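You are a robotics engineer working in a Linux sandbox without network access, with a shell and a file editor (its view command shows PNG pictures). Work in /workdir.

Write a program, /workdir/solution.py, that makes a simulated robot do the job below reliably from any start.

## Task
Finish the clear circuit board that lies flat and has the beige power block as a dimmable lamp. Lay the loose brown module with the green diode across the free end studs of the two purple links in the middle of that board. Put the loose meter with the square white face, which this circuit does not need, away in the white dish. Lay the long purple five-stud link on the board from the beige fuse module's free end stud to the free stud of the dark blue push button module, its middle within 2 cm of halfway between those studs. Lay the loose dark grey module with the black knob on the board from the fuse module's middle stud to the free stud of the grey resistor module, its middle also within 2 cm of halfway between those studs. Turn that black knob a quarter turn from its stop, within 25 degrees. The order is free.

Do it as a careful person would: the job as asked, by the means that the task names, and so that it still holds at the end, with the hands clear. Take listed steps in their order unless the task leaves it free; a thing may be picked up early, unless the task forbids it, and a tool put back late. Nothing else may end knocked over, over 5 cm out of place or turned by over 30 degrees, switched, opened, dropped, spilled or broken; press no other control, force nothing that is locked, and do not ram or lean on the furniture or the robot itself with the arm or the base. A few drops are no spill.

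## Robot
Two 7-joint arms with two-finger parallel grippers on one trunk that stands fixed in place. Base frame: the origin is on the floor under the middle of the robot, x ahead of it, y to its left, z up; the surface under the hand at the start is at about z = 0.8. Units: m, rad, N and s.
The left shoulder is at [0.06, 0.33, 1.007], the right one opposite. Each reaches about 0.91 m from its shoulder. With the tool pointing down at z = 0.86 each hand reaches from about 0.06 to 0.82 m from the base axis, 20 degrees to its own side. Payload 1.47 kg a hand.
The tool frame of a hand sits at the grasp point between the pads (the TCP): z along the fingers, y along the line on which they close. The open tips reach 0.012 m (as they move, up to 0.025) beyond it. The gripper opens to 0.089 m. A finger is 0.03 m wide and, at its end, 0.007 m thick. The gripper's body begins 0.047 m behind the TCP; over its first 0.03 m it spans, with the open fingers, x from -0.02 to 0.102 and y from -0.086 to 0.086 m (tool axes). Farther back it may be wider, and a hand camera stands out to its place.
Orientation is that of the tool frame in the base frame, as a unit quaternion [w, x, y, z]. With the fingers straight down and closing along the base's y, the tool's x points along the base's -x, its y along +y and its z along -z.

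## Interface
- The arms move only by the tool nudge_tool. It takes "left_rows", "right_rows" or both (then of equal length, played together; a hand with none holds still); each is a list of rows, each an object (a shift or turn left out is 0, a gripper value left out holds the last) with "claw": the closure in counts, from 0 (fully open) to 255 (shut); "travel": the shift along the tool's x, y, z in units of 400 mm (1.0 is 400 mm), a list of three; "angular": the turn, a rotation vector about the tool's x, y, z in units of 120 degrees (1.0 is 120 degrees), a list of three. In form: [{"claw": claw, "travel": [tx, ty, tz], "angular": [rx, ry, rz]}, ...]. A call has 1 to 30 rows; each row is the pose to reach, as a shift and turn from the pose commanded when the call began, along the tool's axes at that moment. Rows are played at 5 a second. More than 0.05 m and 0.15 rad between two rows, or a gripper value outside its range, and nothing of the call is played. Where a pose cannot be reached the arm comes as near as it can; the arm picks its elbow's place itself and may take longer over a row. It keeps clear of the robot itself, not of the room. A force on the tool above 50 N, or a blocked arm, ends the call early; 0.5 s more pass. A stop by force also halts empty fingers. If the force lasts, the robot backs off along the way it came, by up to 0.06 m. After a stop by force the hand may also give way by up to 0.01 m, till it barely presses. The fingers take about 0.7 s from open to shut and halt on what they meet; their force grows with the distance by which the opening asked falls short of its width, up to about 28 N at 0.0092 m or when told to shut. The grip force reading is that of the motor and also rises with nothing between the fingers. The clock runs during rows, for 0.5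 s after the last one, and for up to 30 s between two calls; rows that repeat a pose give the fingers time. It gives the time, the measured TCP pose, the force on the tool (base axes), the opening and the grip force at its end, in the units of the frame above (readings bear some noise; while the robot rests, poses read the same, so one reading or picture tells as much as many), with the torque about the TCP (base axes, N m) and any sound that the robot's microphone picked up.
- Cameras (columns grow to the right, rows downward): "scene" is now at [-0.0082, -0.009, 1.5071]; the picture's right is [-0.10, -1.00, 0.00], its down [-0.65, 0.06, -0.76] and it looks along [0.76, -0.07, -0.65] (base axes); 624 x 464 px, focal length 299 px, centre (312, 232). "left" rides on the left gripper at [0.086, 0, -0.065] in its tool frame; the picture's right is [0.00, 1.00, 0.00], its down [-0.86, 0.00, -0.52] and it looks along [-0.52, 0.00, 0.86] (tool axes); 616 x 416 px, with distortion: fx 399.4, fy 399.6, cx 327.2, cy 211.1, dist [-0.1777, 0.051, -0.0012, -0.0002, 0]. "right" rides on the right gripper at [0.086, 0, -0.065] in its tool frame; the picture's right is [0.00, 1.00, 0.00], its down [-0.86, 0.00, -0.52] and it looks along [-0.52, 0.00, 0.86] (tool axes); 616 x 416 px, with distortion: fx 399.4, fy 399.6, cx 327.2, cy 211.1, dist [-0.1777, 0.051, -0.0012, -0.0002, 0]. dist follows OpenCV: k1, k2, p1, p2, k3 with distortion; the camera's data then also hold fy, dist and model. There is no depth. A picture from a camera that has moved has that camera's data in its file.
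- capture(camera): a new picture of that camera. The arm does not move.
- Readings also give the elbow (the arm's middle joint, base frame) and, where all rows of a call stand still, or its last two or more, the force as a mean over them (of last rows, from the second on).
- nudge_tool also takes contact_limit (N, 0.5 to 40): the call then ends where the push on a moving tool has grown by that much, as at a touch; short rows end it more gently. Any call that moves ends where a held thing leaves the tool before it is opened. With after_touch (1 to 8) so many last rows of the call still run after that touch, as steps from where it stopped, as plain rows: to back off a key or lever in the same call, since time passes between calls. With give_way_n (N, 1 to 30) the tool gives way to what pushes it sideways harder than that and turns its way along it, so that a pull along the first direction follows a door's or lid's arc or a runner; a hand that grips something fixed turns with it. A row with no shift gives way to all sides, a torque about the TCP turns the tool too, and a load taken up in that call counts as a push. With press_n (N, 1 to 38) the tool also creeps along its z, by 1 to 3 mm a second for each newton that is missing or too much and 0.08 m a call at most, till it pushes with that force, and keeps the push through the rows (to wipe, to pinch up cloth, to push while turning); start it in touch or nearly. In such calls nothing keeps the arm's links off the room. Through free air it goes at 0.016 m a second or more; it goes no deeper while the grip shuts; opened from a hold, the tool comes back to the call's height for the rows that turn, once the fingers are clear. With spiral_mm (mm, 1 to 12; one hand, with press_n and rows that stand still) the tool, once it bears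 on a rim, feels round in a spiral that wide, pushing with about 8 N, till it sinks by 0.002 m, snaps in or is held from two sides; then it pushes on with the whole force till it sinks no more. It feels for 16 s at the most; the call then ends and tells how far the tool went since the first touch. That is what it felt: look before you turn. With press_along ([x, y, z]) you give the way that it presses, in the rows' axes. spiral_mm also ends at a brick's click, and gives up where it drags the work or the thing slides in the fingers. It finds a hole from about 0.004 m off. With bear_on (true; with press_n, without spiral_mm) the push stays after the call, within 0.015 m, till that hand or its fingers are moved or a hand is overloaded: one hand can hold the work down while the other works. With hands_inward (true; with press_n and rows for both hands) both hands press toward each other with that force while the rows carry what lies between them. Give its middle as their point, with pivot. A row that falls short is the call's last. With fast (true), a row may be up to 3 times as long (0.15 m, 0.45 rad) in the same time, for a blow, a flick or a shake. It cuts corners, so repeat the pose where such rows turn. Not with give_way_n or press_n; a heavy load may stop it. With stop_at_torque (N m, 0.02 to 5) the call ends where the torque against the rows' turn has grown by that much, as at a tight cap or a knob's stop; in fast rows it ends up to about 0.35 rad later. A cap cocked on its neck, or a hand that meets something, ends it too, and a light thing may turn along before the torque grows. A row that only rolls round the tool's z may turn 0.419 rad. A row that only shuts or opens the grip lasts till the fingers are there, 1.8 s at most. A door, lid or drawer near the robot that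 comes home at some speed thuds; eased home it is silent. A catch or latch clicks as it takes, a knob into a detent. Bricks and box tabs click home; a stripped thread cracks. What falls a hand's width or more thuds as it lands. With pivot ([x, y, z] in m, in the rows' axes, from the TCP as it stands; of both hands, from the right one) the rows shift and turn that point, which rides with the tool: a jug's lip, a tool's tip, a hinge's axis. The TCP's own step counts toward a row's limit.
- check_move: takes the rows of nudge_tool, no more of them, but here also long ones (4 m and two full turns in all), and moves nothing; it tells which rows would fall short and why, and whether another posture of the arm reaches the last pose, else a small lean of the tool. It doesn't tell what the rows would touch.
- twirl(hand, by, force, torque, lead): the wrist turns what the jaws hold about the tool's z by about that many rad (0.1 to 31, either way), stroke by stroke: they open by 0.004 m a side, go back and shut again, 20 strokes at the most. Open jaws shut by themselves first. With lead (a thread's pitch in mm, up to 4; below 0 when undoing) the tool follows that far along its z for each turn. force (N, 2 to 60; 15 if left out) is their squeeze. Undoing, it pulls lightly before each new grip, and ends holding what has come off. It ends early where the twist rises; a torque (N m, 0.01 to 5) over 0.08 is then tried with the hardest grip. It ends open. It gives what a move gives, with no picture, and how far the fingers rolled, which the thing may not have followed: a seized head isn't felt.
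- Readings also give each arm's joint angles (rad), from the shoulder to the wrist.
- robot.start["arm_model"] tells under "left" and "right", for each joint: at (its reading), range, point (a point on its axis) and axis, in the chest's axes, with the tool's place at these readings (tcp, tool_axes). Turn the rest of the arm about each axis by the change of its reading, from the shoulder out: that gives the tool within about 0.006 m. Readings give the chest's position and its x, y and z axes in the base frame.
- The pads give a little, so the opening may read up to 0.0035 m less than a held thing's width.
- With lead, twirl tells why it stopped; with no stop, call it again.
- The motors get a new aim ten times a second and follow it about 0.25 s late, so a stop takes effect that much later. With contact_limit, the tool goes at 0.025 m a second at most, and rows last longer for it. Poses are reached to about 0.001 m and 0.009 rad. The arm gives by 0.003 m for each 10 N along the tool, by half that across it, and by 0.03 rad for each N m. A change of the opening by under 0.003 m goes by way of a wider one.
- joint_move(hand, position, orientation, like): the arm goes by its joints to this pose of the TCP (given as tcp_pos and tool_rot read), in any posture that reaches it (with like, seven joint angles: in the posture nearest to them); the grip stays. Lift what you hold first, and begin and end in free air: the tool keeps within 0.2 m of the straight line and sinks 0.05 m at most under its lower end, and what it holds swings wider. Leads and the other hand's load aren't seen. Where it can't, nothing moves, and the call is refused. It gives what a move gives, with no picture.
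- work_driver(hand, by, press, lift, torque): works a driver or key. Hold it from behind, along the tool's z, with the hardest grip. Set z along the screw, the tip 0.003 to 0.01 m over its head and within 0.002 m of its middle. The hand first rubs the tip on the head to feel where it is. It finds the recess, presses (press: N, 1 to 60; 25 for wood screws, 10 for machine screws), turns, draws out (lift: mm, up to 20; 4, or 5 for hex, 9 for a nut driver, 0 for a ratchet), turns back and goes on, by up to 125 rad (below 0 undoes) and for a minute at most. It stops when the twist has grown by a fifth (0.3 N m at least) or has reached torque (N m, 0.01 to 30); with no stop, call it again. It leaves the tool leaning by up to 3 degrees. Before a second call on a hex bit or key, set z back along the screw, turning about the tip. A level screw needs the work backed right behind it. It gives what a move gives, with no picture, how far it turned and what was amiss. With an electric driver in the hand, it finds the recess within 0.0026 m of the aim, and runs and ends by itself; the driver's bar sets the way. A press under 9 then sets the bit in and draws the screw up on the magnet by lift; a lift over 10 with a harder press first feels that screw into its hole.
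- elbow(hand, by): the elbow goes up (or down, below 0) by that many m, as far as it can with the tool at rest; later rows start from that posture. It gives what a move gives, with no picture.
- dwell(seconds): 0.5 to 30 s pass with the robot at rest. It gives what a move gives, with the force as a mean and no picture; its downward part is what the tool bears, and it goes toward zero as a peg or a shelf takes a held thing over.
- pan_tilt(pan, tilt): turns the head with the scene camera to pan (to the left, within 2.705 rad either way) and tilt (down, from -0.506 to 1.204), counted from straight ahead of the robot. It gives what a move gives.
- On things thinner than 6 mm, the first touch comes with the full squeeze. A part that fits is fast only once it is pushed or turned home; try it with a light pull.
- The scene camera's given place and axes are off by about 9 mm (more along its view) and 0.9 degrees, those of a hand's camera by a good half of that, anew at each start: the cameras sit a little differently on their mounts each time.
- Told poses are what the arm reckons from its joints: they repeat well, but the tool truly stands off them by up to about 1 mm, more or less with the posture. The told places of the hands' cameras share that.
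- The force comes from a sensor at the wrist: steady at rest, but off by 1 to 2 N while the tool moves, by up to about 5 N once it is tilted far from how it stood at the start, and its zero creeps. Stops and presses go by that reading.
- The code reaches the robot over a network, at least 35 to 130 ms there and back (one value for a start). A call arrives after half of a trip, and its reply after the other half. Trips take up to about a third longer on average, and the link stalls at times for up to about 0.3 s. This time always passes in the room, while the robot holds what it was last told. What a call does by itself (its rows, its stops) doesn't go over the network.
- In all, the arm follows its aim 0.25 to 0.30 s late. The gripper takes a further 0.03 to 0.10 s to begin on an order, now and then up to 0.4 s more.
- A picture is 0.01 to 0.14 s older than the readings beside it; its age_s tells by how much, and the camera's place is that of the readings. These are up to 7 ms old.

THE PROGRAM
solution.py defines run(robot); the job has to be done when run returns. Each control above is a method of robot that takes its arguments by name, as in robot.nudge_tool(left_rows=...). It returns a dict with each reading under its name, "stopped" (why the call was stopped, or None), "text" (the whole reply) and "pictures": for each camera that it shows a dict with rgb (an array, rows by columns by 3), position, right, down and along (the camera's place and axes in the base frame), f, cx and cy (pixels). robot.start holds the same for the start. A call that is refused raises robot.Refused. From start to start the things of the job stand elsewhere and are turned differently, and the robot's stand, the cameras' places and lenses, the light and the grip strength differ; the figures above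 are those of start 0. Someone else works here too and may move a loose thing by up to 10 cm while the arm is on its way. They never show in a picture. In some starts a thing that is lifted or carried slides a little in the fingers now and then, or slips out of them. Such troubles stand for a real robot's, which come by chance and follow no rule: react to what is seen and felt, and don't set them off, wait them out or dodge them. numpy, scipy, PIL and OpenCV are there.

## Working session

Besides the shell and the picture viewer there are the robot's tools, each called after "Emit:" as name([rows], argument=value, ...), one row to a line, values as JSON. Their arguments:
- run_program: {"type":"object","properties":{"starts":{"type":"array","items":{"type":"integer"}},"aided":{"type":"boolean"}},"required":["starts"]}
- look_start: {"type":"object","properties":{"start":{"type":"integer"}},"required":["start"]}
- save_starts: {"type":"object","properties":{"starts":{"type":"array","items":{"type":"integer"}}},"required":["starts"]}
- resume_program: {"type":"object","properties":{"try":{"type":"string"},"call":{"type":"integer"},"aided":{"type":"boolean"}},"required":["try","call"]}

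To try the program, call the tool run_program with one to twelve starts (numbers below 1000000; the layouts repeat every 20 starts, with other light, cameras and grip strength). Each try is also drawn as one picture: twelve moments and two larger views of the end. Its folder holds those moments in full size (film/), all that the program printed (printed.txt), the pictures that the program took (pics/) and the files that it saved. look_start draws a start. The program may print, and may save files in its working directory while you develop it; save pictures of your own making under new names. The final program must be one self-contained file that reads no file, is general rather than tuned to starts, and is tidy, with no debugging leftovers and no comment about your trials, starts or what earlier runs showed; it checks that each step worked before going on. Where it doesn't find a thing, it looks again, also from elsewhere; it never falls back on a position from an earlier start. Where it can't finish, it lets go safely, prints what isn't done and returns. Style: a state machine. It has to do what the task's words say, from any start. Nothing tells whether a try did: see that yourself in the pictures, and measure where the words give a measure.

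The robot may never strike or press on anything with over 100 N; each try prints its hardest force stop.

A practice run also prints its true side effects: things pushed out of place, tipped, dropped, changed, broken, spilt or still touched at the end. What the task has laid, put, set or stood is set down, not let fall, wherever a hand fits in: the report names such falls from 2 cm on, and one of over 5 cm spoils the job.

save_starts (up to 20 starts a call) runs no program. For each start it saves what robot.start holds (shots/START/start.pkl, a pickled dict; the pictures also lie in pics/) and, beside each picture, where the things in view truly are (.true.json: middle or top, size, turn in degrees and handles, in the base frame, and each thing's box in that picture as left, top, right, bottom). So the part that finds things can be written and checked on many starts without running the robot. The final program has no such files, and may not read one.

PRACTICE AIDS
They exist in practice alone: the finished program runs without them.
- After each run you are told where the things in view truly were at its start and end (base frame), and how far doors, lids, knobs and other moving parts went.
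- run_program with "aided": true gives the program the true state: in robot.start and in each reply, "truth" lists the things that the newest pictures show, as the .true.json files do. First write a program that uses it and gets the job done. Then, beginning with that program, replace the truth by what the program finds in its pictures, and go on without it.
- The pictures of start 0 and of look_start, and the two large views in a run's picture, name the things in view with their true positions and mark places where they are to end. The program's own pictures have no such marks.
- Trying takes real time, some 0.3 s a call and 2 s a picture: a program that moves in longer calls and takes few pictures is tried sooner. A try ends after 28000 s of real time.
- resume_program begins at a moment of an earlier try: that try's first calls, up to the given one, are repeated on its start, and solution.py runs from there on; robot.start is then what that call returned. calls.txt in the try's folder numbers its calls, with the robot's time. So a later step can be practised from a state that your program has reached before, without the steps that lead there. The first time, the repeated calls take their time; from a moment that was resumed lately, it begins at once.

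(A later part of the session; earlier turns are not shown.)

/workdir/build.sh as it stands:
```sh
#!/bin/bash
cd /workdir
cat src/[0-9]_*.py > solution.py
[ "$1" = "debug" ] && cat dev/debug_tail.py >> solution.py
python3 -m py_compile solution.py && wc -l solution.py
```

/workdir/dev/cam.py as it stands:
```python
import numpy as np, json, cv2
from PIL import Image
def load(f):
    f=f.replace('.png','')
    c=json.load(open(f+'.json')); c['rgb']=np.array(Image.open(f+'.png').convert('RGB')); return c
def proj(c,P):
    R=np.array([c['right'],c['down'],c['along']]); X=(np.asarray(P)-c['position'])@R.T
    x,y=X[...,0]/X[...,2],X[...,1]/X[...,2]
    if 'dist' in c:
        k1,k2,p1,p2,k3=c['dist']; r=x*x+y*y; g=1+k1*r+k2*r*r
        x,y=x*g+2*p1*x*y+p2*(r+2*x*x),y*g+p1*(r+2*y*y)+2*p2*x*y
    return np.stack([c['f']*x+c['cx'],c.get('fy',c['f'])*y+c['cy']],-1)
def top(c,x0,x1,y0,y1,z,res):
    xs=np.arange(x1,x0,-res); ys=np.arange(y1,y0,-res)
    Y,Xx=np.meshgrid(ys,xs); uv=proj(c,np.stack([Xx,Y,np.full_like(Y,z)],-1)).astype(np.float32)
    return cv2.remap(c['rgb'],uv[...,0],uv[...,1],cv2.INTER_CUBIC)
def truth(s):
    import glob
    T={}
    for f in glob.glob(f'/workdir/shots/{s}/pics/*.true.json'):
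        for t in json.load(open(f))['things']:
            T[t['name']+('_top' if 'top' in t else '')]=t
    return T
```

```bash
cd /workdir && cat src/7_plan.py src/8_job.py dev/debug_tail.py dev/lib.py
```

```text
# ---------------------------------------------------------------- choosing grips and views

# Where a part can be pinched: place along it, turn of the fingers, width, height of the tips, cost.
PINCHES = {"dimmer": [(0, 0, 0.021, 0.0015, 0)],
           "diode": [(0, 0, 0.021, 0.0015, 0)] + [(x, 0, 0.021, 0.0015, 0.6) for x in (-0.018, 0.018)],
           "link": [(k * GRID, 0, 0.014, 0.0015, 0.3 * k * k) for k in (-2, -1, 0, 1, 2)],
           "meter": [(0, 0, 0.029, 0.007, 0), (0, np.pi / 2, 0.0367, 0.012, 0.6)]}
PITCHES = DEG * np.array([0, -10, 10, -20, 20, -30, 30, -40, 40])
# Ways to come at a part less than squarely, with their cost; shutting the fingers squares it.
ASKEW = ([(np.eye(4), 0), (frame(z=0.002), 1.0)]
         + [(frame(z=0.0017, roll=side * 6 * DEG), 1.5) for side in (-1, 1)]
         + [(frame(yaw=side * turn * DEG), turn / 15) for side in (-1, 1) for turn in (25, 45)])
RELEASE_PLAY = 0.005
CLOSE_VIEW, WIDE_VIEW = frame(z=-0.12), frame(x=0.08, z=-0.21)    # the tool, seen from what it looks at


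@dataclass
class Pick:
    hand: Hand
    tool: np.ndarray            # where the fingers shut, in the part's axes
    opening: float
    width: float
    grip: np.ndarray = None     # the part in the tool's axes, once held


def pinch_pose(turn, pitch, width, height):
    """The tool pinching at the origin, leaning along the part, with its lowest corner at a height."""
    corner = FINGER_HALF_WIDTH * np.sign(pitch)
    tool = frame(pitch=pitch) @ FINGERS_DOWN
    bite, lowest = apply(tool, np.array([(corner * min(abs(pitch) / 0.6, 0.85), 0, tip_reach(width)),
                                         (corner, 0, tip_reach(width))]))
    return frame(yaw=turn) @ frame(-bite[0], 0, height - lowest[2]) @ tool


def destinations(bench, name, near, going_home):
    """Poses where a part can be set down, with their costs: at home, or else on a spare spot."""
    homes = bench.homes(name)
    if going_home:
        return np.array(homes), np.zeros(len(homes))
    options = [(frame(*spot[:3, 3], yaw_of(homes[0]) + turn),
                0.3 * rank + 0.6 * abs(wrap(turn, MODELS[name].period)))
               for rank, spot in enumerate(bench.spare_spots(name, near))
               for turn in np.arange(4) * np.pi / 2]
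    return map(np.array, zip(*options))


def plan_pick(hands, bench, name, going_home):
    """The hand and grip that take a part most easily to its home or a spare spot, if any do."""
    goals, goal_costs = destinations(bench, name, bench.poses[name], going_home)
    best, least = None, np.inf
    for hand, (place, turn, width, height, cost) in itertools.product(hands, PINCHES[name]):
        ways = list(itertools.product((turn, turn + np.pi), PITCHES))
        holds = np.array([pinch_pose(*way, width, height) for way in ways])
        costs = cost + np.array([abs(pitch) * 3 + pitch ** 2 * 3 for _, pitch in ways])
        placing = hand.work_costs(goals @ frame(place) @ holds[:, None], width + RELEASE_PLAY, name)
        costs += (placing + goal_costs).min(axis=1)
        for (skew, skew_cost), (play, play_cost) in itertools.product(ASKEW, ((0.014, 0), (0.007, 0.7))):
            usable = np.flatnonzero(costs + skew_cost + play_cost < least)
            if not len(usable):
                continue
            opening = (width + 2 * FINGER_HALF_WIDTH * abs(skew[1, 0])) / skew[0, 0] + play
            tools = frame(place) @ skew @ holds[usable]
            totals = (costs[usable] + skew_cost + play_cost
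                      + hand.work_costs(bench.poses[name] @ tools, opening, name))
            k = totals.argmin()
            if totals[k] < least:
                best, least = Pick(hand, tools[k], opening, width, inv(frame(place) @ holds[usable[k]])), totals[k]
    return best


def plan_knob(hands, bench):
    """The hand and its turn that leave the most room for twisting the knob."""
    tools = np.array([pinch_pose(turn, 0, 0.014, 0.016) for turn in np.arange(8) * np.pi / 4])
    sweep = np.array([frame(yaw=turn) for turn in np.linspace(-0.3, 1.9, 12)])
    costs = np.array([hand.work_costs(bench.poses["dimmer"] @ tools[:, None] @ sweep, 0.03, "dimmer").max(axis=1)
                      for hand in hands]) + 0.3 * np.abs(tools[:, 1, 0])
    if np.isinf(costs.min()) or not bench.is_bare("dimmer", bench.poses["dimmer"]):
        return None
    which, way = np.unravel_index(costs.argmin(), costs.shape)
    return Pick(hands[which], tools[way], 0.03, 0.014)


def vantage(hand, point, view, spins=(0,)):
    """The easiest tool pose that looks at a point on the table, and its cost."""
    x, y = point[:2] - hand.arm.shoulder[:2]
    ways = lattice(DEG * np.arange(0, 46, 15), DEG * np.arange(-90, 91, 45), (0, 0.03, 0.06))
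    tools = np.array([frame(*point[:2], TABLE_Z + 0.01, np.arctan2(y, x), -lean) @ FINGERS_DOWN
                      @ frame(z=-back, yaw=turn) @ view for lean, turn, back in ways])
    spun = tools[:, None] @ np.array([frame(yaw=spin) for spin in spins])
    roomy = hand.bench.gap(apply(spun, hand_outline(FULL_OPENING))) > 0.015
    costs = np.where(roomy, hand.costs(spun), np.inf).max(axis=1) + np.abs(ways) @ (1, 0.3, 20)
    return tools[costs.argmin()], costs.min()


# ---------------------------------------------------------------- the state machine

ORDER = ("dimmer", "link", "meter", "diode")      # each part leaves room for the fingers at the next
HEAD_TURNS = ((-0.1, 0.85), (-0.5, 0.95), (0.4, 0.85))
LOOKOUTS = [frame(x, y) for x, y in ((-0.25, -0.15), (-0.25, -0.35), (0, -0.25), (0, 0), (0, 0.22), (-0.22, 0.15))]
CALIBRATION_SPINS = DEG * np.array([-80, 0, 80])
POISE = 0.008          # height of a part over its place for the last look
MOST_TRIES, MOST_STEPS = 10, 400


class State(Enum):
    START = auto()
    SURVEY = auto()
    CHOOSE = auto()
    FIND = auto()
    PLAN = auto()
    APPROACH = auto()
    TURN_KNOB = auto()
    GRASP = auto()
    CARRY = auto()
    ALIGN = auto()
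    SET_DOWN = auto()
    RECOVER = auto()
    FINISH = auto()
    DONE = auto()


class Job:
    """Each state is the method of its name; it does one step, checks it and gives the next state."""

    def __init__(self, robot):
        self.robot = robot
        self.bench = Bench()
        self.hands = [Hand(robot, name, self.bench) for name in HANDS]
        for hand, other in zip(self.hands, self.hands[::-1]):
            (centres,), radii = other.arm.balls(other.rest_angles)
            hand.others = centres, radii
        self.hand = self.hands[0]       # the hand at work; the other one rests
        self.scene = None               # the head camera's picture, till something is moved
        self.unsure = {*ORDER, "dish"}  # things that need a look
        self.tries = Counter()
        self.calibrated = self.inspected = False
        self.part = self.pick = self.goal = None
        self.going_home = False

    def run(self):
        state = State.START
        for step in itertools.count():
            if state is State.DONE:
                return self.report()
            if step >= MOST_STEPS:
                state = State.FINISH
            try:
                state = getattr(self, state.name.lower())()
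            except (Setback, self.robot.Refused) as trouble:
                print(f"{state.name}: {trouble}")
                state = State.DONE if state is State.FINISH else State.RECOVER

    # -- states

    def start(self):
        for hand in self.hands:
            hand.swing_to(hand.rest_pose, hand.rest_angles[0])
        return State.SURVEY

    def survey(self):
        """Find the board, and use it to learn how each hand's camera sits on its mount."""
        for hint in self.hints("board", frame(0.6)):
            self.bench.poses["board"] = hint
            if all(self.calibrate(hand) for hand in self.hands):
                self.calibrated = True
                return State.CHOOSE
        raise Setback("the board is not to be seen")

    def choose(self):
        for name in ("dish", *ORDER):
            if name in self.unsure and self.tries[name] < MOST_TRIES:
                self.part = name
                return State.FIND
        for name in ORDER:
            known = self.unsure.isdisjoint((name, base_of(name)))
            if known and not self.is_finished(name) and self.tries[name] < MOST_TRIES:
                self.part, self.inspected = name, False
                return State.PLAN
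        if self.inspected:
            return State.FINISH
        self.inspected = True
        self.unsure.update(set(ORDER) - {self.part})
        return State.CHOOSE

    def find(self):
        for place, view, radius in self.places_to_look(self.part):
            if self.look_at(place, view) and self.bench.locate(self.hand.picture(), self.part, place, radius):
                self.unsure.discard(self.part)
                return State.CHOOSE
        self.tries[self.part] += MOST_TRIES // 2
        raise Setback(f"the {self.part} is not to be seen")

    def plan(self):
        """Choose the hand and grip. The knob is turned first, while its module lies firm on the table."""
        bench, name = self.bench, self.part
        self.tries[name] += 1
        self.going_home = name != "dimmer" or bench.knob_is_set()
        self.pick = plan_pick(self.hands, bench, name, True) if self.going_home else plan_knob(self.hands, bench)
        if self.pick is None:
            self.going_home = False
            self.pick = plan_pick(self.hands, bench, name, False)
        if self.pick is None:
            raise Setback(f"no hand can get a grip on the {name}")
        return State.APPROACH

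    def approach(self):
        """Bring the open fingers over the part and see whether it still lies there."""
        hand = self.use(self.pick.hand)
        before = self.bench.poses[self.part]
        self.scene = None
        hand.open_to(self.pick.opening + 0.012)
        hand.travel(raised(before @ self.pick.tool, HOVER))
        if not self.bench.locate(hand.picture(), self.part, before, 0.06):
            return State.FIND
        if not alike(before, self.bench.poses[self.part], 0.005, 6 * DEG, MODELS[self.part].period):
            return State.CHOOSE
        self.bench.poses[self.part] = facing(self.bench.poses[self.part], before)
        return State.TURN_KNOB if self.pick.grip is None else State.GRASP

    def turn_knob(self):
        """Twist the knob, bearing lightly on it so that its module doesn't turn along."""
        hand = self.hand
        if self.bench.knob is None:
            raise Setback("the knob's pointer is not to be seen")
        if self.bench.knob_is_set():
            return State.PLAN
        self.pinch()
        shares = np.r_[np.zeros(6), np.linspace(0, 1, 16), 1]
        turn = (QUARTER_TURN - self.bench.knob) / TURN_UNIT
        hand.play([{"angular": [0, 0, float(share * turn)]} for share in shares], press_n=4)
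        hand.open_to(self.pick.opening)
        hand.rise()
        self.bench.knob = None
        seen = self.bench.locate(hand.picture(), self.part, self.bench.poses[self.part], 0.03)
        return State.CHOOSE if seen else State.FIND

    def grasp(self):
        hand = self.hand
        self.pinch()
        hand.load, hand.grip = self.part, self.pick.grip
        hand.rise()
        self.watch_load()
        return State.CARRY

    def carry(self):
        """Take the part over its place, or over a spare spot."""
        hand = self.hand
        goals, costs = destinations(self.bench, self.part, hand.pose, self.going_home)
        costs += hand.work_costs(goals @ inv(hand.grip), hand.opening + RELEASE_PLAY, self.part)
        if np.isinf(costs.min()):
            raise Setback(f"the {self.part} can't be set down there with this grip")
        self.goal = goals[costs.argmin()]
        hand.travel(raised(self.goal, HOVER) @ inv(hand.grip))
        return State.ALIGN

    def align(self):
        """See the part and its place in one picture, and correct till the one is over the other."""
        hand, base = self.hand, base_of(self.part)
        leeway = 1 if self.going_home and base == "board" else 5
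        for _ in range(6):
            picture = self.watch_load()
            if self.going_home:
                if not self.bench.follow(picture, base):
                    self.unsure.add(base)
                    raise Setback(f"the {base} is not under the hand")
                self.goal = facing(self.bench.homes(self.part)[0], self.goal)
            offset = inv(self.goal) @ hand.pose @ hand.grip
            if norm(offset[:2, 3]) > 0.012 or tilt_of(offset) > 8 * DEG:
                return State.CARRY
            if (alike(offset, np.eye(4), leeway * 0.0008, leeway * DEG)
                    and tilt_of(offset) < 4 * DEG and offset[2, 3] < 2 * POISE):
                return State.SET_DOWN
            hand.glide(raised(self.goal, POISE) @ inv(hand.grip), step=0.004, contact_limit=4)
        raise Setback(f"the {self.part} does not come over its place")

    def set_down(self):
        """Lay the part down without pressing it onto the studs."""
        hand = self.hand
        hand.lower(raised(self.goal, -0.004) @ inv(hand.grip))
        if self.going_home and (hand.pose @ hand.grip)[2, 3] > self.goal[2, 3] + 0.004:
            raise Setback(f"the {self.part} meets something above its place")
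        self.let_go()
        return State.FIND

    def recover(self):
        """Get the hand clear. A part that is still held goes to a spare spot, else straight down."""
        hand = self.hand
        self.scene = None
        if not self.calibrated:
            self.tries["board"] += MOST_TRIES // 2
            return State.START if self.tries["board"] < MOST_TRIES else State.FINISH
        self.unsure.add(self.part)
        if hand.load and self.going_home:
            self.going_home = False
            hand.get_clear()
            return State.CARRY
        self.empty_hand()
        return State.CHOOSE

    def finish(self):
        self.empty_hand()
        self.hand.travel(self.hand.rest_pose)
        return State.DONE

    # -- steps that the states share

    def use(self, hand):
        if hand is not self.hand:
            self.hand.travel(self.hand.rest_pose)
            self.hand = hand
        return hand

    def hints(self, name, near):
        """Places where the head camera may be seeing a thing, looking round if need be."""
        tried = []
        for k, (pan, tilt) in enumerate(HEAD_TURNS):
            if k or self.scene is None:
                self.hand.travel(self.hand.rest_pose)
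                self.robot.pan_tilt(pan=pan, tilt=tilt)
                self.scene = Picture(self.robot.capture(camera="scene")["pictures"]["scene"])
            for _, pose in self.bench.matches(self.scene, name, near, 0.52)[:2]:
                if not any(alike(pose, other, 0.04, np.pi) for other in tried):
                    tried.append(pose)
                    yield pose

    def places_to_look(self, name):
        """Where it was last, where the head camera sees it, and then all round the board."""
        board = self.bench.poses["board"]
        if name in self.bench.poses:
            yield self.bench.poses[name], CLOSE_VIEW, 0.08
            yield self.bench.poses[name], WIDE_VIEW, 0.18
        for hint in self.hints(name, board):
            yield hint, CLOSE_VIEW, 0.08
        for lookout in LOOKOUTS:
            yield board @ lookout, WIDE_VIEW, 0.2

    def look_at(self, place, view):
        """Bring a hand camera over a place, if one gets there."""
        options = [(hand, *vantage(hand, place[:3, 3], view)) for hand in self.hands]
        hand, pose, cost = min(options, key=lambda option: option[2] + 1.5 * (option[0] is not self.hand))
        if np.isinf(cost):
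            return False
        self.use(hand).travel(pose)
        hand.open_to(FULL_OPENING)
        return True

    def calibrate(self, hand):
        bench, model = self.bench, MODELS["board"]
        middle = (bench.poses["board"] @ SEATS["diode"])[:3, 3]
        pose, cost = vantage(hand, middle, CLOSE_VIEW, CALIBRATION_SPINS)
        if np.isinf(cost):
            return False
        pictures, poses = [], []
        for spin in CALIBRATION_SPINS:
            self.use(hand).travel(pose @ frame(yaw=spin))
            picture = hand.picture()
            guesses = [slid_along_view(picture, match, height)
                       for _, match in bench.matches(picture, "board", bench.poses["board"], 0.06)[:2]
                       for height in np.linspace(-0.015, 0.015, 6)]
            if not guesses or (sighting := best_fit(picture, model, guesses, LEVEL)).support < 0.45:
                return False
            pictures.append(picture)
            poses.append(sighting.pose)
        bench.poses["board"], hand.correction = solve_mount(pictures, poses)
        return True

    def pinch(self):
        """Go down round the part as planned, shut the fingers and check what they met."""
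        hand, goal = self.hand, self.bench.poses[self.part] @ self.pick.tool
        hand.open_to(self.pick.opening)
        for height, step in ((0.015, 0.005), (0, 0.003)):
            if stopped := hand.glide(raised(goal, height), step, contact_limit=5):
                raise Setback(stopped)
        hand.open_to(0)
        if abs(hand.opening - self.pick.width) > 0.0045:
            width = hand.opening
            hand.open_to(self.pick.opening)
            raise Setback(f"the fingers shut to {width:.3f} m on the {self.part}")

    def watch_load(self):
        """See how the part lies in the fingers now. Gives the picture, with the part blanked out."""
        hand, model = self.hand, MODELS[self.part]
        picture = hand.picture()
        sighting = fit(picture, model, hand.pose @ hand.grip, HELD)
        slid = best_fit(picture, model, [hand.pose @ slip @ hand.grip for slip in SLIPS], ANYHOW)
        if slid.support > sighting.support + 0.1:
            sighting = slid
        if sighting.support > 0.35:
            hand.grip = inv(hand.pose) @ sighting.pose
        elif self.going_home:
            raise Setback(f"the {self.part} lies oddly in the fingers")
        picture.hide(apply(hand.pose @ hand.grip, model.corners))
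        return picture

    def let_go(self):
        hand = self.hand
        self.bench.poses[hand.load] = hand.pose @ hand.grip
        self.unsure.add(hand.load)
        hand.load = None
        hand.open_to(hand.opening + RELEASE_PLAY)
        hand.rise()

    def empty_hand(self):
        hand = self.hand
        if hand.load:
            hand.lower(raised(hand.pose, TABLE_Z - apply(hand.pose, hand.outline())[:, 2].min()))
            self.let_go()
        hand.get_clear()

    def is_finished(self, name):
        return (name not in self.unsure and self.bench.is_home(name)
                and (name != "dimmer" or self.bench.knob_is_set()))

    def report(self):
        undone = [f"the {name} is not in its place" for name in ORDER
                  if name in self.unsure or not self.bench.is_home(name)]
        undone += [] if self.bench.knob_is_set() else ["the knob is not at a quarter turn"]
        print("Not done: " + "; ".join(undone) if undone else "All parts are in place and the knob is set.")


def run(robot):
    Job(robot).run()


# ======== development logging (not part of the final file)
import pickle, time
np.set_printoptions(suppress=True, linewidth=220)
_NAMES={'board':'flat circuit board','dish':'weighing dish','dimmer':'speed control module','diode':'green diode module','link':'five-stud link','meter':'meter module'}
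def _six(T): return np.round(np.r_[T[:3,3]*1000,Rotation.from_matrix(T[:3,:3]).as_euler('ZYX',degrees=True)],1)
class _Spy:
    def __init__(s,r): s.r=r; s.start=r.start; s.Refused=r.Refused; s.n=0; s.truth={}; s.t=0; s.log=[]
    def __getattr__(s,k):
        def f(**kw):
            s.n+=1
            rep=getattr(s.r,k)(**kw); s.t=rep.get('t',s.t)
            if k=='capture':
                s.truth={t['name']:t for t in rep.get('truth',[]) if 'centre' in t}
            if rep.get('stopped'): print(f'      [{s.n}] {k} stopped: {rep["stopped"][:150]}')
            for l in rep['text'].split('\n'):
                if any(w in l.lower() for w in('sound','heard','thud','click')): print(f'      [{s.n}] {l[:150]}')
            s.log.append((s.n,k,{a:b for a,b in rep.items() if a not in('pictures','text')}))
            return rep
        return f
def _cmp(name,pose):
    t=_spy.truth.get(_NAMES[name])
    if not t: return ''
    c=apply(pose,np.array([[0,0,t['size'][2]/2]]))[0]
    yaw=wrap(yaw_of(pose)-(t['yaw']+(90 if name=='board' else 0))*DEG,MODELS[name].period)/DEG
    k=_spy.truth.get('speed knob',{}).get('now') if name=='dimmer' else ''
    return f"ERR {np.round((c-t['centre'])*1000,1)} yaw {yaw:.1f} tilt {tilt_of(pose)/DEG:.1f}/{t['tilt']} {k}"
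def _wrap(cls,name,after):
    old=getattr(cls,name)
    def new(self,*a,**k):
        r=old(self,*a,**k); after(self,r,*a); return r
    setattr(cls,name,new)
_wrap(Bench,'refine',lambda s,r,p,n,m: print(f'        refine {n} {_six(r.pose)} sup {r.support:.2f} vis {r.visible:.2f}'))
_wrap(Bench,'matches',lambda s,r,p,n,*a: print(f'        matches {n}',[(round(sc,2),*np.round(P[:2,3],3).tolist(),round(yaw_of(P)/DEG)) for sc,P in r]))
_wrap(Bench,'locate',lambda s,r,p,n,*a: print(f'    [{_spy.n}] locate {n} {r}',*( [_six(s.poses[n]),_cmp(n,s.poses[n]),'home',s.is_home(n) if n in ORDER else '',f'knob {s.knob and s.knob/DEG}' if n=='dimmer' else ''] if r else [])))
_wrap(Bench,'follow',lambda s,r,p,n: print(f'    [{_spy.n}] follow {n} {r} sup {fit(p,MODELS[n],s.poses[n],LYING).support:.2f}',_six(s.poses[n]),_cmp(n,s.poses[n])))
def _held(s,r):
    P=s.hand.pose@s.hand.grip
    print(f'    [{_spy.n}] held {s.part} vs plan',_six(inv(s.pick.grip)@s.hand.grip),f'w {s.hand.opening}',_cmp(s.part,P),'off',_six(inv(s.goal)@P) if s.goal is not None else '')
_wrap(Job,'watch_load',_held)
_wrap(Job,'calibrate',lambda s,r,h: print(f'    [{_spy.n}] calibrate {h.name} {r}',_six(h.correction),_six(s.bench.poses['board']),_cmp('board',s.bench.poses['board'])))
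_wrap(Job,'plan',lambda s,r: print('    pick',s.pick.hand.name,_six(s.pick.tool@FINGERS_DOWN),round(s.pick.opening,3),'knob' if s.pick.grip is None else ''))
_wrap(Job,'pinch',lambda s,r: print('    pinched',s.hand.opening,'tool err',_six(inv(s.bench.poses[s.part]@s.pick.tool)@s.hand.pose),s.hand.force))
_wrap(Hand,'lower',lambda s,r,g: print('    lowered: part z',round((s.pose@s.grip)[2,3],4),'off',_six(inv(g@s.grip)@s.pose@s.grip),s.force))
_oldpic=Hand.picture
def _pic(s):
    before=s.pose; p=_oldpic(s)
    _spy.log.append((_spy.n,'pic',dict(hand=s.name,corr=s.correction,opening=s.opening,load=s.load,grip=s.grip,read=before,pose=s.pose,poses=dict(s.bench.poses),truth=_spy.truth,state=_state[0],part=_state[1])))
    return p
Hand.picture=_pic
_state=[None,None]
def _announce(name):
    old=getattr(Job,name)
    def new(self):
        _state[:]=name,self.part
        if name!='choose': print(f'== {name} {self.part} call {_spy.n} t={_spy.t} cpu={time.process_time():.0f}')
        return old(self)
    setattr(Job,name,new)
for _s in State:
    if _s is not State.DONE: _announce(_s.name.lower())
def run(robot):
    global _spy
    _spy=_Spy(robot); t0=time.time()
    try: Job(_spy).run()
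    finally:
        pickle.dump(_spy.log,open('log.pkl','wb')); print('calls',_spy.n,'t',_spy.t,'cpu',round(time.process_time()))
import glob,sys,json,pickle,time
import numpy as np, cv2
from PIL import Image
from cam import load,truth
src=''.join(open(f).read() for f in sorted(glob.glob('/workdir/src/[0-9]_*.py')))
open('/workdir/dev/_all.py','w').write(src)
from _all import *
import _all as S
np.set_printoptions(suppress=True,linewidth=200)
NAMES={'board':'flat circuit board','dish':'weighing dish','dimmer':'speed control module','diode':'green diode module','link':'five-stud link','meter':'meter module'}
def tpose(T,n):
    t=T.get(NAMES[n])
    if t is None and NAMES[n]+'_top' in T:
        t=T[NAMES[n]+'_top']; return frame(*t['top'][:2],.8,t['yaw']*DEG)
    return None if t is None else frame(*t['centre'][:2],t['foot_top_z'][0],(t['yaw']+(90 if n=='board' else 0))*DEG)
def err(n,a,b):
    return np.round(np.r_[(a[:3,3]-b[:3,3])*1000,wrap(yaw_of(a)-yaw_of(b),MODELS[n].period)/DEG],1)
def overlay(pic,items,sc=2,adjust=np.eye(4)):
    im=cv2.resize(np.uint8(np.clip(pic.rgb*(.6+.4*pic.clear[...,None])+np.array([0,0,40])*(1-pic.clear[...,None]),0,255)),None,fx=sc,fy=sc,interpolation=cv2.INTER_CUBIC)
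    for n,pose in items:
        pts,found,nr,st=find_edges(pic,MODELS[n],pose,.0006); px=pic.project(apply(pose,pts),adjust)
        for p,f,s in zip(px,found,st):
            ok=s>.5 and norm(p-f)<1.2
            cv2.circle(im,tuple(np.int32(np.round((p+.5)*sc-.5))),1 if sc>1 else 0,(0,255,0) if ok else (255,0,0),-1)
    return im
def grid(ims,cols,out='/workdir/dev/a.png'):
    h=max(i.shape[0] for i in ims);w=max(i.shape[1] for i in ims)
    W=np.zeros((-(-len(ims)//cols)*h,cols*w,3),np.uint8)
    for k,i in enumerate(ims): W[k//cols*h:k//cols*h+i.shape[0],k%cols*w:k%cols*w+i.shape[1]]=i
    Image.fromarray(W).save(out)
def told_cam(c):
    T=frame(*c['position']); T[:3,:3]=Rotation.from_matrix(np.transpose([c['right'],c['down'],c['along']])).as_matrix(); return T
def tool_of(st,h):
    T=frame(*st[h+'_tcp_pos']); T[:3,:3]=Rotation.from_quat(st[h+'_tool_rot'],scalar_first=True).as_matrix(); return T
def start(s): return pickle.load(open(f'/workdir/shots/{s}/start.pkl','rb'))
def rpic(run,name,w=.089,corr=np.eye(4)):
    d=glob.glob(f'/workdir/runs/{run}_*')[0]; s=int(d.split('start')[-1].split('_')[0])%20; st=start(s); h=name.split('_')[1]
    c=load(f'{d}/pics/{name}')
    if h=='scene': return Picture(c)
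    p=Picture(c,corr); p.tool=told_cam(c)@inv(CAMERA_MOUNT)
    for box in finger_boxes(w): p.hide(apply(p.tool,box))
    return p
def six(T): return np.round(np.r_[T[:3,3]*1000,Rotation.from_matrix(T[:3,:3]).as_euler('ZYX',degrees=True)],2)
def post_gap(arm,q,b):
    c,r=arm.balls(np.atleast_2d(q))
    dx=np.maximum(np.abs(c[...,0]-(b[0]-.405))-.02,0); dy=np.maximum(np.abs(c[...,1]-(b[1]-.535))-.1,0)
    return (np.hypot(dx,dy)-r).min(axis=1)
```

```bash
cd /workdir && cat dev/t9.py && ./build.sh debug && ls runs runs/* | head -60
```

```text
from lib import *
class R:
    Refused=RuntimeError
for s in map(int,sys.argv[1:] or range(20)):
    r=R(); r.start=start(s); T=truth(s); J=Job(r); b=J.bench
    b.poses={n:tpose(T,n) for n in MODELS}; o=f'{s:2d}'; bc=b.poses['board'][:2,3]; t0=time.time()
    for h in J.hands:
        P,c=vantage(h,(b.poses['board']@SEATS['diode'])[:3,3],CLOSE_VIEW,CALIBRATION_SPINS); o+=f' cal {c:.1f}'
    k=plan_knob(J.hands,b); o+=f' knob {k.hand.name[0]} {yaw_of(k.tool)/DEG:.0f}'
    for n in ORDER:
        for leg in range(3):
            p=plan_pick(J.hands,b,n,True); home=p is not None; p=p or plan_pick(J.hands,b,n,False); g,c=destinations(b,n,b.poses[n],home); h=p.hand
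            c=c+h.work_costs(g@inv(p.grip),p.width+RELEASE_PLAY,n); k=c.argmin()
            q=h.arm.postures(np.array([raised(b.poses[n]@p.tool,HOVER),g[k]@inv(p.grip)]),h.others)[0]
            h.angles=q[0]; h.pose=raised(b.poses[n]@p.tool,HOVER); h.load=n; h.grip=p.grip; h.opening=p.width
            for i,rt in enumerate(routes(h.pose,raised(g[k],HOVER)@inv(p.grip))):
                if (ps:=h.postures_along(rt)): break
            else: i='X'; ps=[]; print(np.round(q,2))
            h.load=None
            o+=f" | {n} {h.name[0]} {six(p.tool@FINGERS_DOWN)[[0,3,4,5]].round().astype(int)} r{i} g{post_gap(h.arm,np.vstack([q,*ps]),bc).min()*100:.0f}"
            b.poses[n]=g[k]
            if home: break
            o+=' STAGE'
    print(o,f'{time.time()-t0:.0f}s')
1413 solution.py
runs:
002_start0
003_start5
004_start5
005_start17
006_start17

runs/002_start0:
calls.txt
film
film.png
pics
printed.txt
solution.py

runs/003_start5:
calls.txt
film
film.png
pics
printed.txt
solution.py

runs/004_start5:
calls.txt
film
film.png
pics
printed.txt
solution.py

runs/005_start17:
calls.txt
film
film.png
pics
printed.txt
solution.py

runs/006_start17:
calls.txt
film
film.png
pics
printed.txt
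solution.py
```

Emit:
run_program(starts=[1], aided=true)

```text
start 1: the program ran to its end; ended at 382 s after 241 calls; force stops 0; side effects: none; picture: runs/008_start1/film.png
truly, at the start (base frame, m): green diode module middle [0.51, 0.125, 0.805], turned -107.0 degrees; middle diode gap top [0.556, -0.051, 0.818], turned -90.0 degrees; meter module middle [0.642, -0.204, 0.809], turned -90.0 degrees; weighing dish top [0.416, -0.33, 0.802], turned -171.0 degrees; five-stud link middle [0.595, -0.242, 0.805], turned -90.0 degrees; flat circuit board middle [0.598, -0.051, 0.804], turned -90.0 degrees; speed control module middle [0.37, -0.11, 0.806], turned 0.0 degrees; speed knob middle [0.37, -0.11, 0.821], turned to 0.0 degrees (shut 0.0, open 180.0); power plug middle [0.507, 0.03, 0.839], turned -90.0 degrees; slide switch middle [0.472, -0.02, 0.825], slid to 0.0 (shut 0.0, open 0.006); slide switch module middle [0.472, -0.023, 0.816], turned -90.0 degrees; power block middle [0.501, 0.019, 0.817], turned -90.0 degrees; three-stud link middle [0.528, -0.023, 0.816], turned -90.0 degrees; fuse module middle [0.472, -0.079, 0.809], turned -90.0 degrees; two-stud link middle [0.542, -0.023, 0.809], turned 0.0 degrees; clear spacer middle [0.528, -0.051, 0.809], turned -90.0 degrees
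truly, at the end (base frame, m): green diode module middle [0.556, -0.052, 0.826], turned 0.0 degrees; middle diode gap top [0.557, -0.051, 0.818], turned -90.0 degrees; meter module middle [0.416, -0.329, 0.813], turned -170.0 degrees; weighing dish top [0.416, -0.33, 0.802], turned -171.0 degrees; five-stud link middle [0.53, -0.108, 0.818], turned 180.0 degrees; flat circuit board middle [0.599, -0.051, 0.804], turned -90.0 degrees; speed control module middle [0.501, -0.08, 0.819], turned 0.0 degrees; speed knob middle [0.501, -0.078, 0.834], turned to 92.5 degrees (shut 0.0, open 180.0); meter needle middle [0.42, -0.324, 0.821], turned to 0.0 degrees (shut 0.0, open 95.0); weighing dish middle [0.416, -0.33, 0.807], turned -171.0 degrees; fuse module middle [0.473, -0.08, 0.809], turned -90.0 degrees; power plug middle [0.506, 0.029, 0.839], turned -90.0 degrees; slide switch middle [0.472, -0.021, 0.825], slid to 0.0 (shut 0.0, open 0.006); slide switch module middle [0.473, -0.024, 0.816], turned -90.0 degrees; power block middle [0.5, 0.019, 0.817], turned -90.0 degrees; resistor module middle [0.557, -0.079, 0.81], turned -180.0 degrees
truly, parts that move: speed knob turns from 0 (shut) to 180 (open) degrees: 0 at the start, 0 to 92.6 on the way, 92.5 at the end; slide switch slides from 0 (shut) to 6 (open) mm: 0 at the start, 0 to 0 on the way, 0 at the end; push button slides from 0 (shut) to 2 (open) mm: -0 at the start, -0 to -0 on the way, -0 at the end; meter needle turns from 0 (shut) to 95 (open) degrees: 0 at the start, 0 to 0.4 on the way, 0 at the end
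R [-0.7 -0.3 -0.5] yaw -0.2 tilt 0.0/0 
== set_down diode call 215 t=343.3 cpu=59
      [216] nudge_tool stopped: stopped in row 15 (left hand): the force on the tool changed by as much as was asked; the commanded pose now lies on the row's line, as far along as t
    lowered: part z 0.8201 off [ 0.7 -0.7  4.1  0.2  0.1 -0.2] [-0.1 -0.3  1.2]
== find diode call 218 t=351.1 cpu=59
        matches diode [(0.73, 0.548, -0.044, 0), (0.62, 0.504, 0.025, -140), (0.59, 0.489, 0.019, -40), (0.55, 0.563, -0.046, -180)]
        refine diode [555.7 -51.2 820.    0.    0.    0. ] sup 0.92 vis 1.00
        refine diode [ 503.6   24.3  798.6 -140.9    2.5    1.5] sup 0.20 vis 1.00
        refine diode [499.   10.6 812.4 -37.8  -4.5   0.6] sup 0.27 vis 1.00
        refine diode [ 568.5  -51.3  820.  -179.2    0.     0. ] sup 0.47 vis 1.00
    [222] locate diode True [555.7 -51.2 820.    0.    0.    0. ] ERR [-0.3  0.8 -0.5] yaw 0.0 tilt 0.0/0  home True 
== find dimmer call 222 t=357.2 cpu=60
        matches dimmer [(0.57, 0.495, -0.083, 0)]
        refine dimmer [500.9 -80.  813.    0.7   0.    0. ] sup 0.95 vis 1.00
    [231] locate dimmer True [500.9 -80.  813.    0.7   0.    0. ] ERR [-0.1  0.   0. ] yaw 0.7 tilt 0.0/7 92.5 home True knob 86.99999999999996
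== find link call 231 t=369.8 cpu=61
        matches link [(0.79, 0.525, -0.111, 0), (0.71, 0.554, -0.11, 0), (0.68, 0.495, -0.111, 0), (0.65, 0.582, -0.11, 0)]
        refine link [ 530.  -107.8  813.     0.2    0.     0. ] sup 0.87 vis 1.00
        refine link [ 556.1 -109.4  807.2   -0.7    4.4   -5.2] sup 0.74 vis 0.91
        refine link [ 497.6 -109.6  806.2   -0.6    4.5   -2.3] sup 0.65 vis 1.00
        refine link [ 584.3 -109.3  806.9   -0.6    5.6   -5.9] sup 0.72 vis 0.71
    [233] locate link True [ 530.  -107.8  813.     0.2    0.     0. ] ERR [-0.   0.2  0. ] yaw 0.2 tilt 0.0/0  home True 
== find meter call 233 t=371.5 cpu=62
        matches meter [(0.79, 0.415, -0.33, 10), (0.52, 0.352, -0.364, 10), (0.5, 0.349, -0.346, 10)]
        refine meter [ 415.2 -329.7  802.    10.1    0.     0. ] sup 0.84 vis 1.00
        refine meter [ 362.6 -365.5  811.9   10.    -0.3    0.8] sup 0.12 vis 1.00
        refine meter [ 350.6 -345.6  801.     9.5   -0.1    0.2] sup 0.16 vis 1.00
    [238] locate meter True [ 415.2 -329.7  802.    10.1    0.     0. ] ERR [-0.8 -0.7 -1.5] yaw 0.1 tilt 0.0/0  home True 
== finish meter call 238 t=378.1 cpu=63
All parts are in place and the knob is set.
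calls 241 t 382.3 cpu 63
```

```bash
cd /workdir && grep -v "^        " runs/008_start1/printed.txt | cut -c1-220
```

```text
== start None call 0 t=0 cpu=1
== survey None call 2 t=7.6 cpu=1
    [15] calibrate left True [ 0.8  1.1 -4.7  0.1  0.3  0.3] [598.6 -50.8 800.   -0.3   0.    0. ] ERR [ 0.6  0.2 -0.5] yaw -0.3 tilt 0.0/0 
    [29] calibrate right True [ 1.2 -0.2  8.6 -0.  -0.  -0.2] [598.4 -50.9 800.    0.4   0.    0. ] ERR [ 0.4  0.1 -0.5] yaw 0.4 tilt 0.0/0 
== find dish call 29 t=57.9 cpu=22
    [34] locate dish True [ 419.4 -329.6  800.     9.9    0.     0. ] ERR [3.4 0.4 0. ] yaw 0.9 tilt 0.0/0  home  
== find dimmer call 34 t=69.2 cpu=26
    [38] locate dimmer True [ 369.6 -110.2  800.     0.6    0.     0. ] ERR [-0.4 -0.2  0. ] yaw 0.6 tilt 0.0/0 0.0 home False knob -2.9999999999999916
== find link call 38 t=74.8 cpu=28
    [50] locate link False
    [71] locate link True [ 594.5 -241.5  800.    89.8    0.     0. ] ERR [-0.5  0.5  0. ] yaw -0.2 tilt 0.0/0  home False 
== find meter call 71 t=122.8 cpu=38
    [84] locate meter True [ 642.8 -204.5  800.    90.3    0.     0. ] ERR [ 0.8 -0.5  0.5] yaw 0.3 tilt 0.0/0  home False 
== find diode call 84 t=142.4 cpu=40
    [90] locate diode True [ 509.8  125.1  800.  -106.8    0.     0. ] ERR [-0.2  0.1  0.5] yaw 0.2 tilt 0.0/0  home False 
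== plan dimmer call 90 t=151.4 cpu=42
    pick right [ 0.  0. 41.  0.  0.  0.] 0.03 knob
== approach dimmer call 90 t=151.4 cpu=43
    [96] locate dimmer True [ 369.7 -110.1  800.     0.2    0.     0. ] ERR [-0.3 -0.1  0. ] yaw 0.2 tilt 0.0/0 0.0 home False knob -2.9999999999999916
== turn_knob dimmer call 96 t=159.2 cpu=43
    pinched 0.0144 tool err [ 0.5 -0.  -0.1  0.1 -0.3  0. ] [ 0.  -0.3 -0.1]
    [104] locate dimmer True [ 369.5 -109.5  800.     0.     0.     0. ] ERR [-0.5  0.5  0. ] yaw 1.0 tilt 0.0/0 92.5 home False knob 92.99999999999999
== plan dimmer call 104 t=175.0 cpu=43
    pick right [ 0.   0.  26.5  0.   0.   0. ] 0.035 
== approach dimmer call 104 t=175.0 cpu=43
    [108] locate dimmer True [ 369.4 -109.8  800.    -0.1    0.     0. ] ERR [-0.6  0.2  0. ] yaw 0.9 tilt 0.0/0 92.5 home False knob 66.00000000000004
== grasp dimmer call 108 t=179.9 cpu=44
    pinched 0.0213 tool err [-0.4 -0.5  0.5  0.3 -0.2 -0.2] [-0.2 -0.3  0. ]
    [114] held dimmer vs plan [-0.5  0.2 -0.   0.6  0.4 -0.1] w 0.0213 ERR [-1.2  0.1 -1.2] yaw 0.2 tilt 0.6/0 92.5 off 
== carry dimmer call 114 t=188.8 cpu=44
== align dimmer call 116 t=192.2 cpu=44
    [117] held dimmer vs plan [-0.5  0.2 -0.   0.5  0.6 -0.2] w 0.0213 ERR [-1.8 -0.5 -0.6] yaw 0.1 tilt 0.2/0 92.5 off [-0.5 -0.9 40.4 -0.3  0.1 -0.1]
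    [117] follow board True sup 0.80 [597.8 -50.3 800.    0.5   0.    0. ] ERR [-0.2  0.7 -0.5] yaw 0.5 tilt 0.0/0 
    [119] held dimmer vs plan [-0.6  0.2  0.   0.4  0.8 -0.2] w 0.0213 ERR [-2.1  0.4 -0.4] yaw 0.6 tilt 0.0/1 92.5 off [-0.2  0.7  7.6  0.1  0.  -0. ]
    [119] follow board True sup 0.70 [597.5 -50.2 800.    0.4   0.    0. ] ERR [-0.5  0.8 -0.5] yaw 0.4 tilt 0.0/0 
== set_down dimmer call 119 t=195.6 cpu=46
      [120] nudge_tool stopped: stopped in row 13 (right hand): the force on the tool changed by as much as was asked; the commanded pose now lies on the row's line, as far along as 
    lowered: part z 0.8127 off [ 0.9  0.2  3.7  0.1  0.1 -0.1] [ 0.2 -0.2  0.1]
== find dimmer call 122 t=202.6 cpu=46
    [125] locate dimmer True [500.1 -79.2 809.9   0.2   1.6   3.5] ERR [-1.7 -0.6 -3.1] yaw 0.2 tilt 3.9/1 92.5 home True knob 68.99999999999996
== plan dimmer call 125 t=205.3 cpu=46
    pick right [ 0.   0.  26.5  0.   0.   0. ] 0.035 
== approach dimmer call 125 t=205.3 cpu=47
    [128] locate dimmer True [501.9 -78.5 808.9   0.3  -6.5   1.2] ERR [-0.8  0.3 -4.2] yaw 0.3 tilt 6.6/1 92.5 home True knob 68.99999999999996
== grasp dimmer call 128 t=208.8 cpu=47
    pinched 0.0207 tool err [ 0.2  0.2  0.4  0.2  0.1 -0.1] [-0.2 -0.4 -0.1]
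    [134] held dimmer vs plan [-1.5  0.   3.8  0.3  7.5 -0.9] w 0.0207 ERR [-2.1 -0.5 -1.2] yaw 0.7 tilt 0.8/0 92.5 off [ 0.2 -0.6 38.8  0.3  0.8  0.3]
== carry dimmer call 134 t=218.0 cpu=48
CARRY: the dimmer can't be set down there with this grip
== recover dimmer call 134 t=218.0 cpu=48
      [135] nudge_tool stopped: stopped in row 27 (right hand): the force on the tool changed by as much as was asked; the commanded pose now lies on the row's line, as far along as 
      [136] nudge_tool stopped: stopped in row 3 (right hand): the force on the tool changed by as much as was asked; the commanded pose now lies on the row's line, as far along as t
    lowered: part z 0.8118 off [ 0.5  0.8  7.6 -0.1  0.2 -0. ] [-0.2 -0.4 -0.3]
== find dimmer call 138 t=229.2 cpu=48
    [141] locate dimmer True [500.7 -79.9 810.7   0.3   0.8   2.9] ERR [-0.3 -0.2 -2.3] yaw 0.3 tilt 3.0/8 92.5 home True knob 74.99999999999999
== plan link call 141 t=231.9 cpu=49
    pick right [ 28.    0.   28.7   0.  -10.    0. ] 0.028 
== approach link call 141 t=231.9 cpu=49
    [146] locate link True [ 594.9 -242.6  800.    90.5    0.     0. ] ERR [-0.1 -0.6  0. ] yaw 0.5 tilt 0.0/0  home False 
== grasp link call 146 t=238.6 cpu=50
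    pinched 0.0141 tool err [ 0.1 -0.3 -0.1  0.1 -0.3  0.3] [-0.4 -0.5  0.2]
    [152] held link vs plan [-0.7  0.1 -0.1  0.4 -0.1  0.1] w 0.0141 ERR [-1.1 -1.1 -0.4] yaw -0.2 tilt 0.3/0  off [  92.1 -164.9   27.6   90.4   -0.     0.3]
== carry link call 152 t=247.8 cpu=50
== align link call 154 t=252.4 cpu=50
    [155] held link vs plan [-0.8  0.  -0.2  0.7 -0.   0.1] w 0.0141 ERR [-1.1 -0.1 -0.7] yaw -0.0 tilt 0.0/1  off [ 0.1 -0.5 40.3  0.6  0.  -0. ]
    [155] follow board True sup 0.79 [598.1 -51.2 800.    0.7   0.    0. ] ERR [-0.9 -0.2 -0.5] yaw 0.7 tilt 0.0/0 
    [157] held link vs plan [-1.7 -0.2 -0.5  0.7  0.2  0.1] w 0.0141 ERR [-1.6 -0.3 -0.5] yaw 0.5 tilt 0.3/1  off [-1.4 -0.3  7.5 -0.1  0.3 -0. ]
    [157] follow board True sup 0.74 [597.7 -51.1 800.    0.6   0.    0. ] ERR [-1.3 -0.1 -0.5] yaw 0.6 tilt 0.0/0 
    [159] held link vs plan [-1.9 -0.1 -0.8  0.6  0.4  0. ] w 0.0141 ERR [-1.8 -0.6 -1. ] yaw 0.5 tilt 0.1/1  off [-0.1  0.2  8.  -0.1  0.   0.1]
    [159] follow board True sup 0.77 [597.8 -51.1 800.    0.6   0.    0. ] ERR [-1.2 -0.1 -0.5] yaw 0.6 tilt 0.0/0 
== set_down link call 159 t=257.2 cpu=51
      [160] nudge_tool stopped: stopped in row 14 (right hand): the force on the tool changed by as much as was asked; the commanded pose now lies on the row's line, as far along as 
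    lowered: part z 0.8122 off [ 0.1  0.   3.2 -0.1  0.2  0.1] [-0.5 -0.4  0.2]
== find link call 162 t=264.2 cpu=51
    [165] locate link True [ 530.  -108.1  813.     0.3    0.     0. ] ERR [-0.  -0.1  0. ] yaw 0.3 tilt 0.0/0  home True 
== plan meter call 165 t=267.1 cpu=53
    pick right [ 0.   0.1 39.9 90.  20.   0. ] 0.051 
== approach meter call 165 t=267.1 cpu=53
    [170] locate meter True [ 641.6 -204.9  800.    90.3    0.     0. ] ERR [-0.4 -0.9  0.5] yaw 0.3 tilt 0.0/0  home False 
== grasp meter call 170 t=275.8 cpu=53
    pinched 0.0369 tool err [-0.5  0.8  0.2  0.1 -0.3  0.1] [-0.5 -0.5 -0.2]
    [176] held meter vs plan [-0.2 -0.8  0.2  0.2  0.3 -0.5] w 0.0369 ERR [-0.2 -0.9  0.6] yaw 0.5 tilt 1.0/0  off [112.7 -98.2  27.1  89.9   0.2  -1. ]
== carry meter call 176 t=284.5 cpu=54
== align meter call 180 t=294.3 cpu=54
    [181] held meter vs plan [-0.9 -0.4  0.3 -0.1  0.4 -0.1] w 0.0369 ERR [-0.8 -1.   1.3] yaw -0.2 tilt 0.7/7  off [-1.2 -0.1 39.8 -0.1 -0.1  0.6]
    [181] follow dish True sup 0.87 [ 415.6 -330.5  800.    10.     0.     0. ] ERR [-0.4 -0.5  0. ] yaw 1.0 tilt 0.0/0 
    [183] held meter vs plan [-0.1  0.  -1.4  0.2  0.2  5. ] w 0.0369 ERR [-0.4 -1.3 -0.3] yaw 0.0 tilt 5.1/7  off [1.  0.9 7.3 0.1 0.1 5.1]
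    [183] follow dish True sup 0.74 [ 415.9 -330.9  800.     9.9    0.     0. ] ERR [-0.1 -0.9  0. ] yaw 0.9 tilt 0.0/0 
    [185] held meter vs plan [-0.1  0.1 -1.3  0.2  0.2  5. ] w 0.0369 ERR [ 0.1 -1.3 -0.5] yaw -0.1 tilt 0.2/1  off [-0.8 -0.3  7.   0.  -0.  -0.2]
    [185] follow dish True sup 0.78 [ 415.7 -330.8  800.     9.9    0.     0. ] ERR [-0.3 -0.8  0. ] yaw 0.9 tilt 0.0/0 
== set_down meter call 185 t=299.1 cpu=56
      [186] nudge_tool stopped: stopped in row 10 (right hand): the force on the tool changed by as much as was asked; the commanded pose now lies on the row's line, as far along as 
    lowered: part z 0.804 off [ 0.7  0.1  6.   0.1  0.2 -0.3] [-0.3 -0.6  0.5]
== find meter call 188 t=305.5 cpu=56
    [192] locate meter True [ 415.  -329.9  802.    10.3    0.     0. ] ERR [-1.  -0.9 -1.5] yaw 0.3 tilt 0.0/0  home True 
== plan diode call 192 t=310.3 cpu=56
    pick left [  0.    0.   26.5 180.    0.    0. ] 0.035 
== approach diode call 192 t=310.3 cpu=56
    [201] locate diode True [ 510.1  125.5  800.  -107.5    0.     0. ] ERR [0.1 0.5 0.5] yaw -0.5 tilt 0.0/0  home False 
== grasp diode call 201 t=321.9 cpu=57
    pinched 0.0207 tool err [-0.3 -0.1  0.2  0.3  0.   0. ] [-0.3  0.   0.1]
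    [207] held diode vs plan [ 1.8 -0.1  0.2 -0.4 -1.  -0. ] w 0.0207 ERR [-0.3 -0.8 -1.2] yaw -0.1 tilt 1.0/0  off [ 170.5  432.    37.3 -118.    -1.     0.1]
== carry diode call 207 t=330.7 cpu=58
== align diode call 212 t=340.2 cpu=58
    [213] held diode vs plan [ 2.2 -0.1 -0.1 -0.2 -1.3 -0. ] w 0.0207 ERR [ 0.7  0.5 -1.9] yaw -0.1 tilt 0.4/1  off [-0.   1.1 38.6  0.4 -0.4  0.1]
    [213] follow board True sup 0.62 [598.4 -51.  800.   -0.2   0.    0. ] ERR [-0.6 -0.  -0.5] yaw -0.2 tilt 0.0/0 
    [215] held diode vs plan [ 2.4 -0.1 -0.3 -0.2 -1.4 -0. ] w 0.0207 ERR [ 1.7 -0.1 -2. ] yaw -0.5 tilt 0.4/1  off [ 0.3 -0.2  7.5 -0.3 -0.3  0.2]
    [215] follow board True sup 0.54 [598.3 -51.3 800.   -0.2   0.    0. ] ERR [-0.7 -0.3 -0.5] yaw -0.2 tilt 0.0/0 
== set_down diode call 215 t=343.3 cpu=59
      [216] nudge_tool stopped: stopped in row 15 (left hand): the force on the tool changed by as much as was asked; the commanded pose now lies on the row's line, as far along as t
    lowered: part z 0.8201 off [ 0.7 -0.7  4.1  0.2  0.1 -0.2] [-0.1 -0.3  1.2]
== find diode call 218 t=351.1 cpu=59
    [222] locate diode True [555.7 -51.2 820.    0.    0.    0. ] ERR [-0.3  0.8 -0.5] yaw 0.0 tilt 0.0/0  home True 
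== find dimmer call 222 t=357.2 cpu=60
    [231] locate dimmer True [500.9 -80.  813.    0.7   0.    0. ] ERR [-0.1  0.   0. ] yaw 0.7 tilt 0.0/7 92.5 home True knob 86.99999999999996
== find link call 231 t=369.8 cpu=61
    [233] locate link True [ 530.  -107.8  813.     0.2    0.     0. ] ERR [-0.   0.2  0. ] yaw 0.2 tilt 0.0/0  home True 
== find meter call 233 t=371.5 cpu=62
    [238] locate meter True [ 415.2 -329.7  802.    10.1    0.     0. ] ERR [-0.8 -0.7 -1.5] yaw 0.1 tilt 0.0/0  home True 
== finish meter call 238 t=378.1 cpu=63
All parts are in place and the knob is set.
calls 241 t 382.3 cpu 63
```

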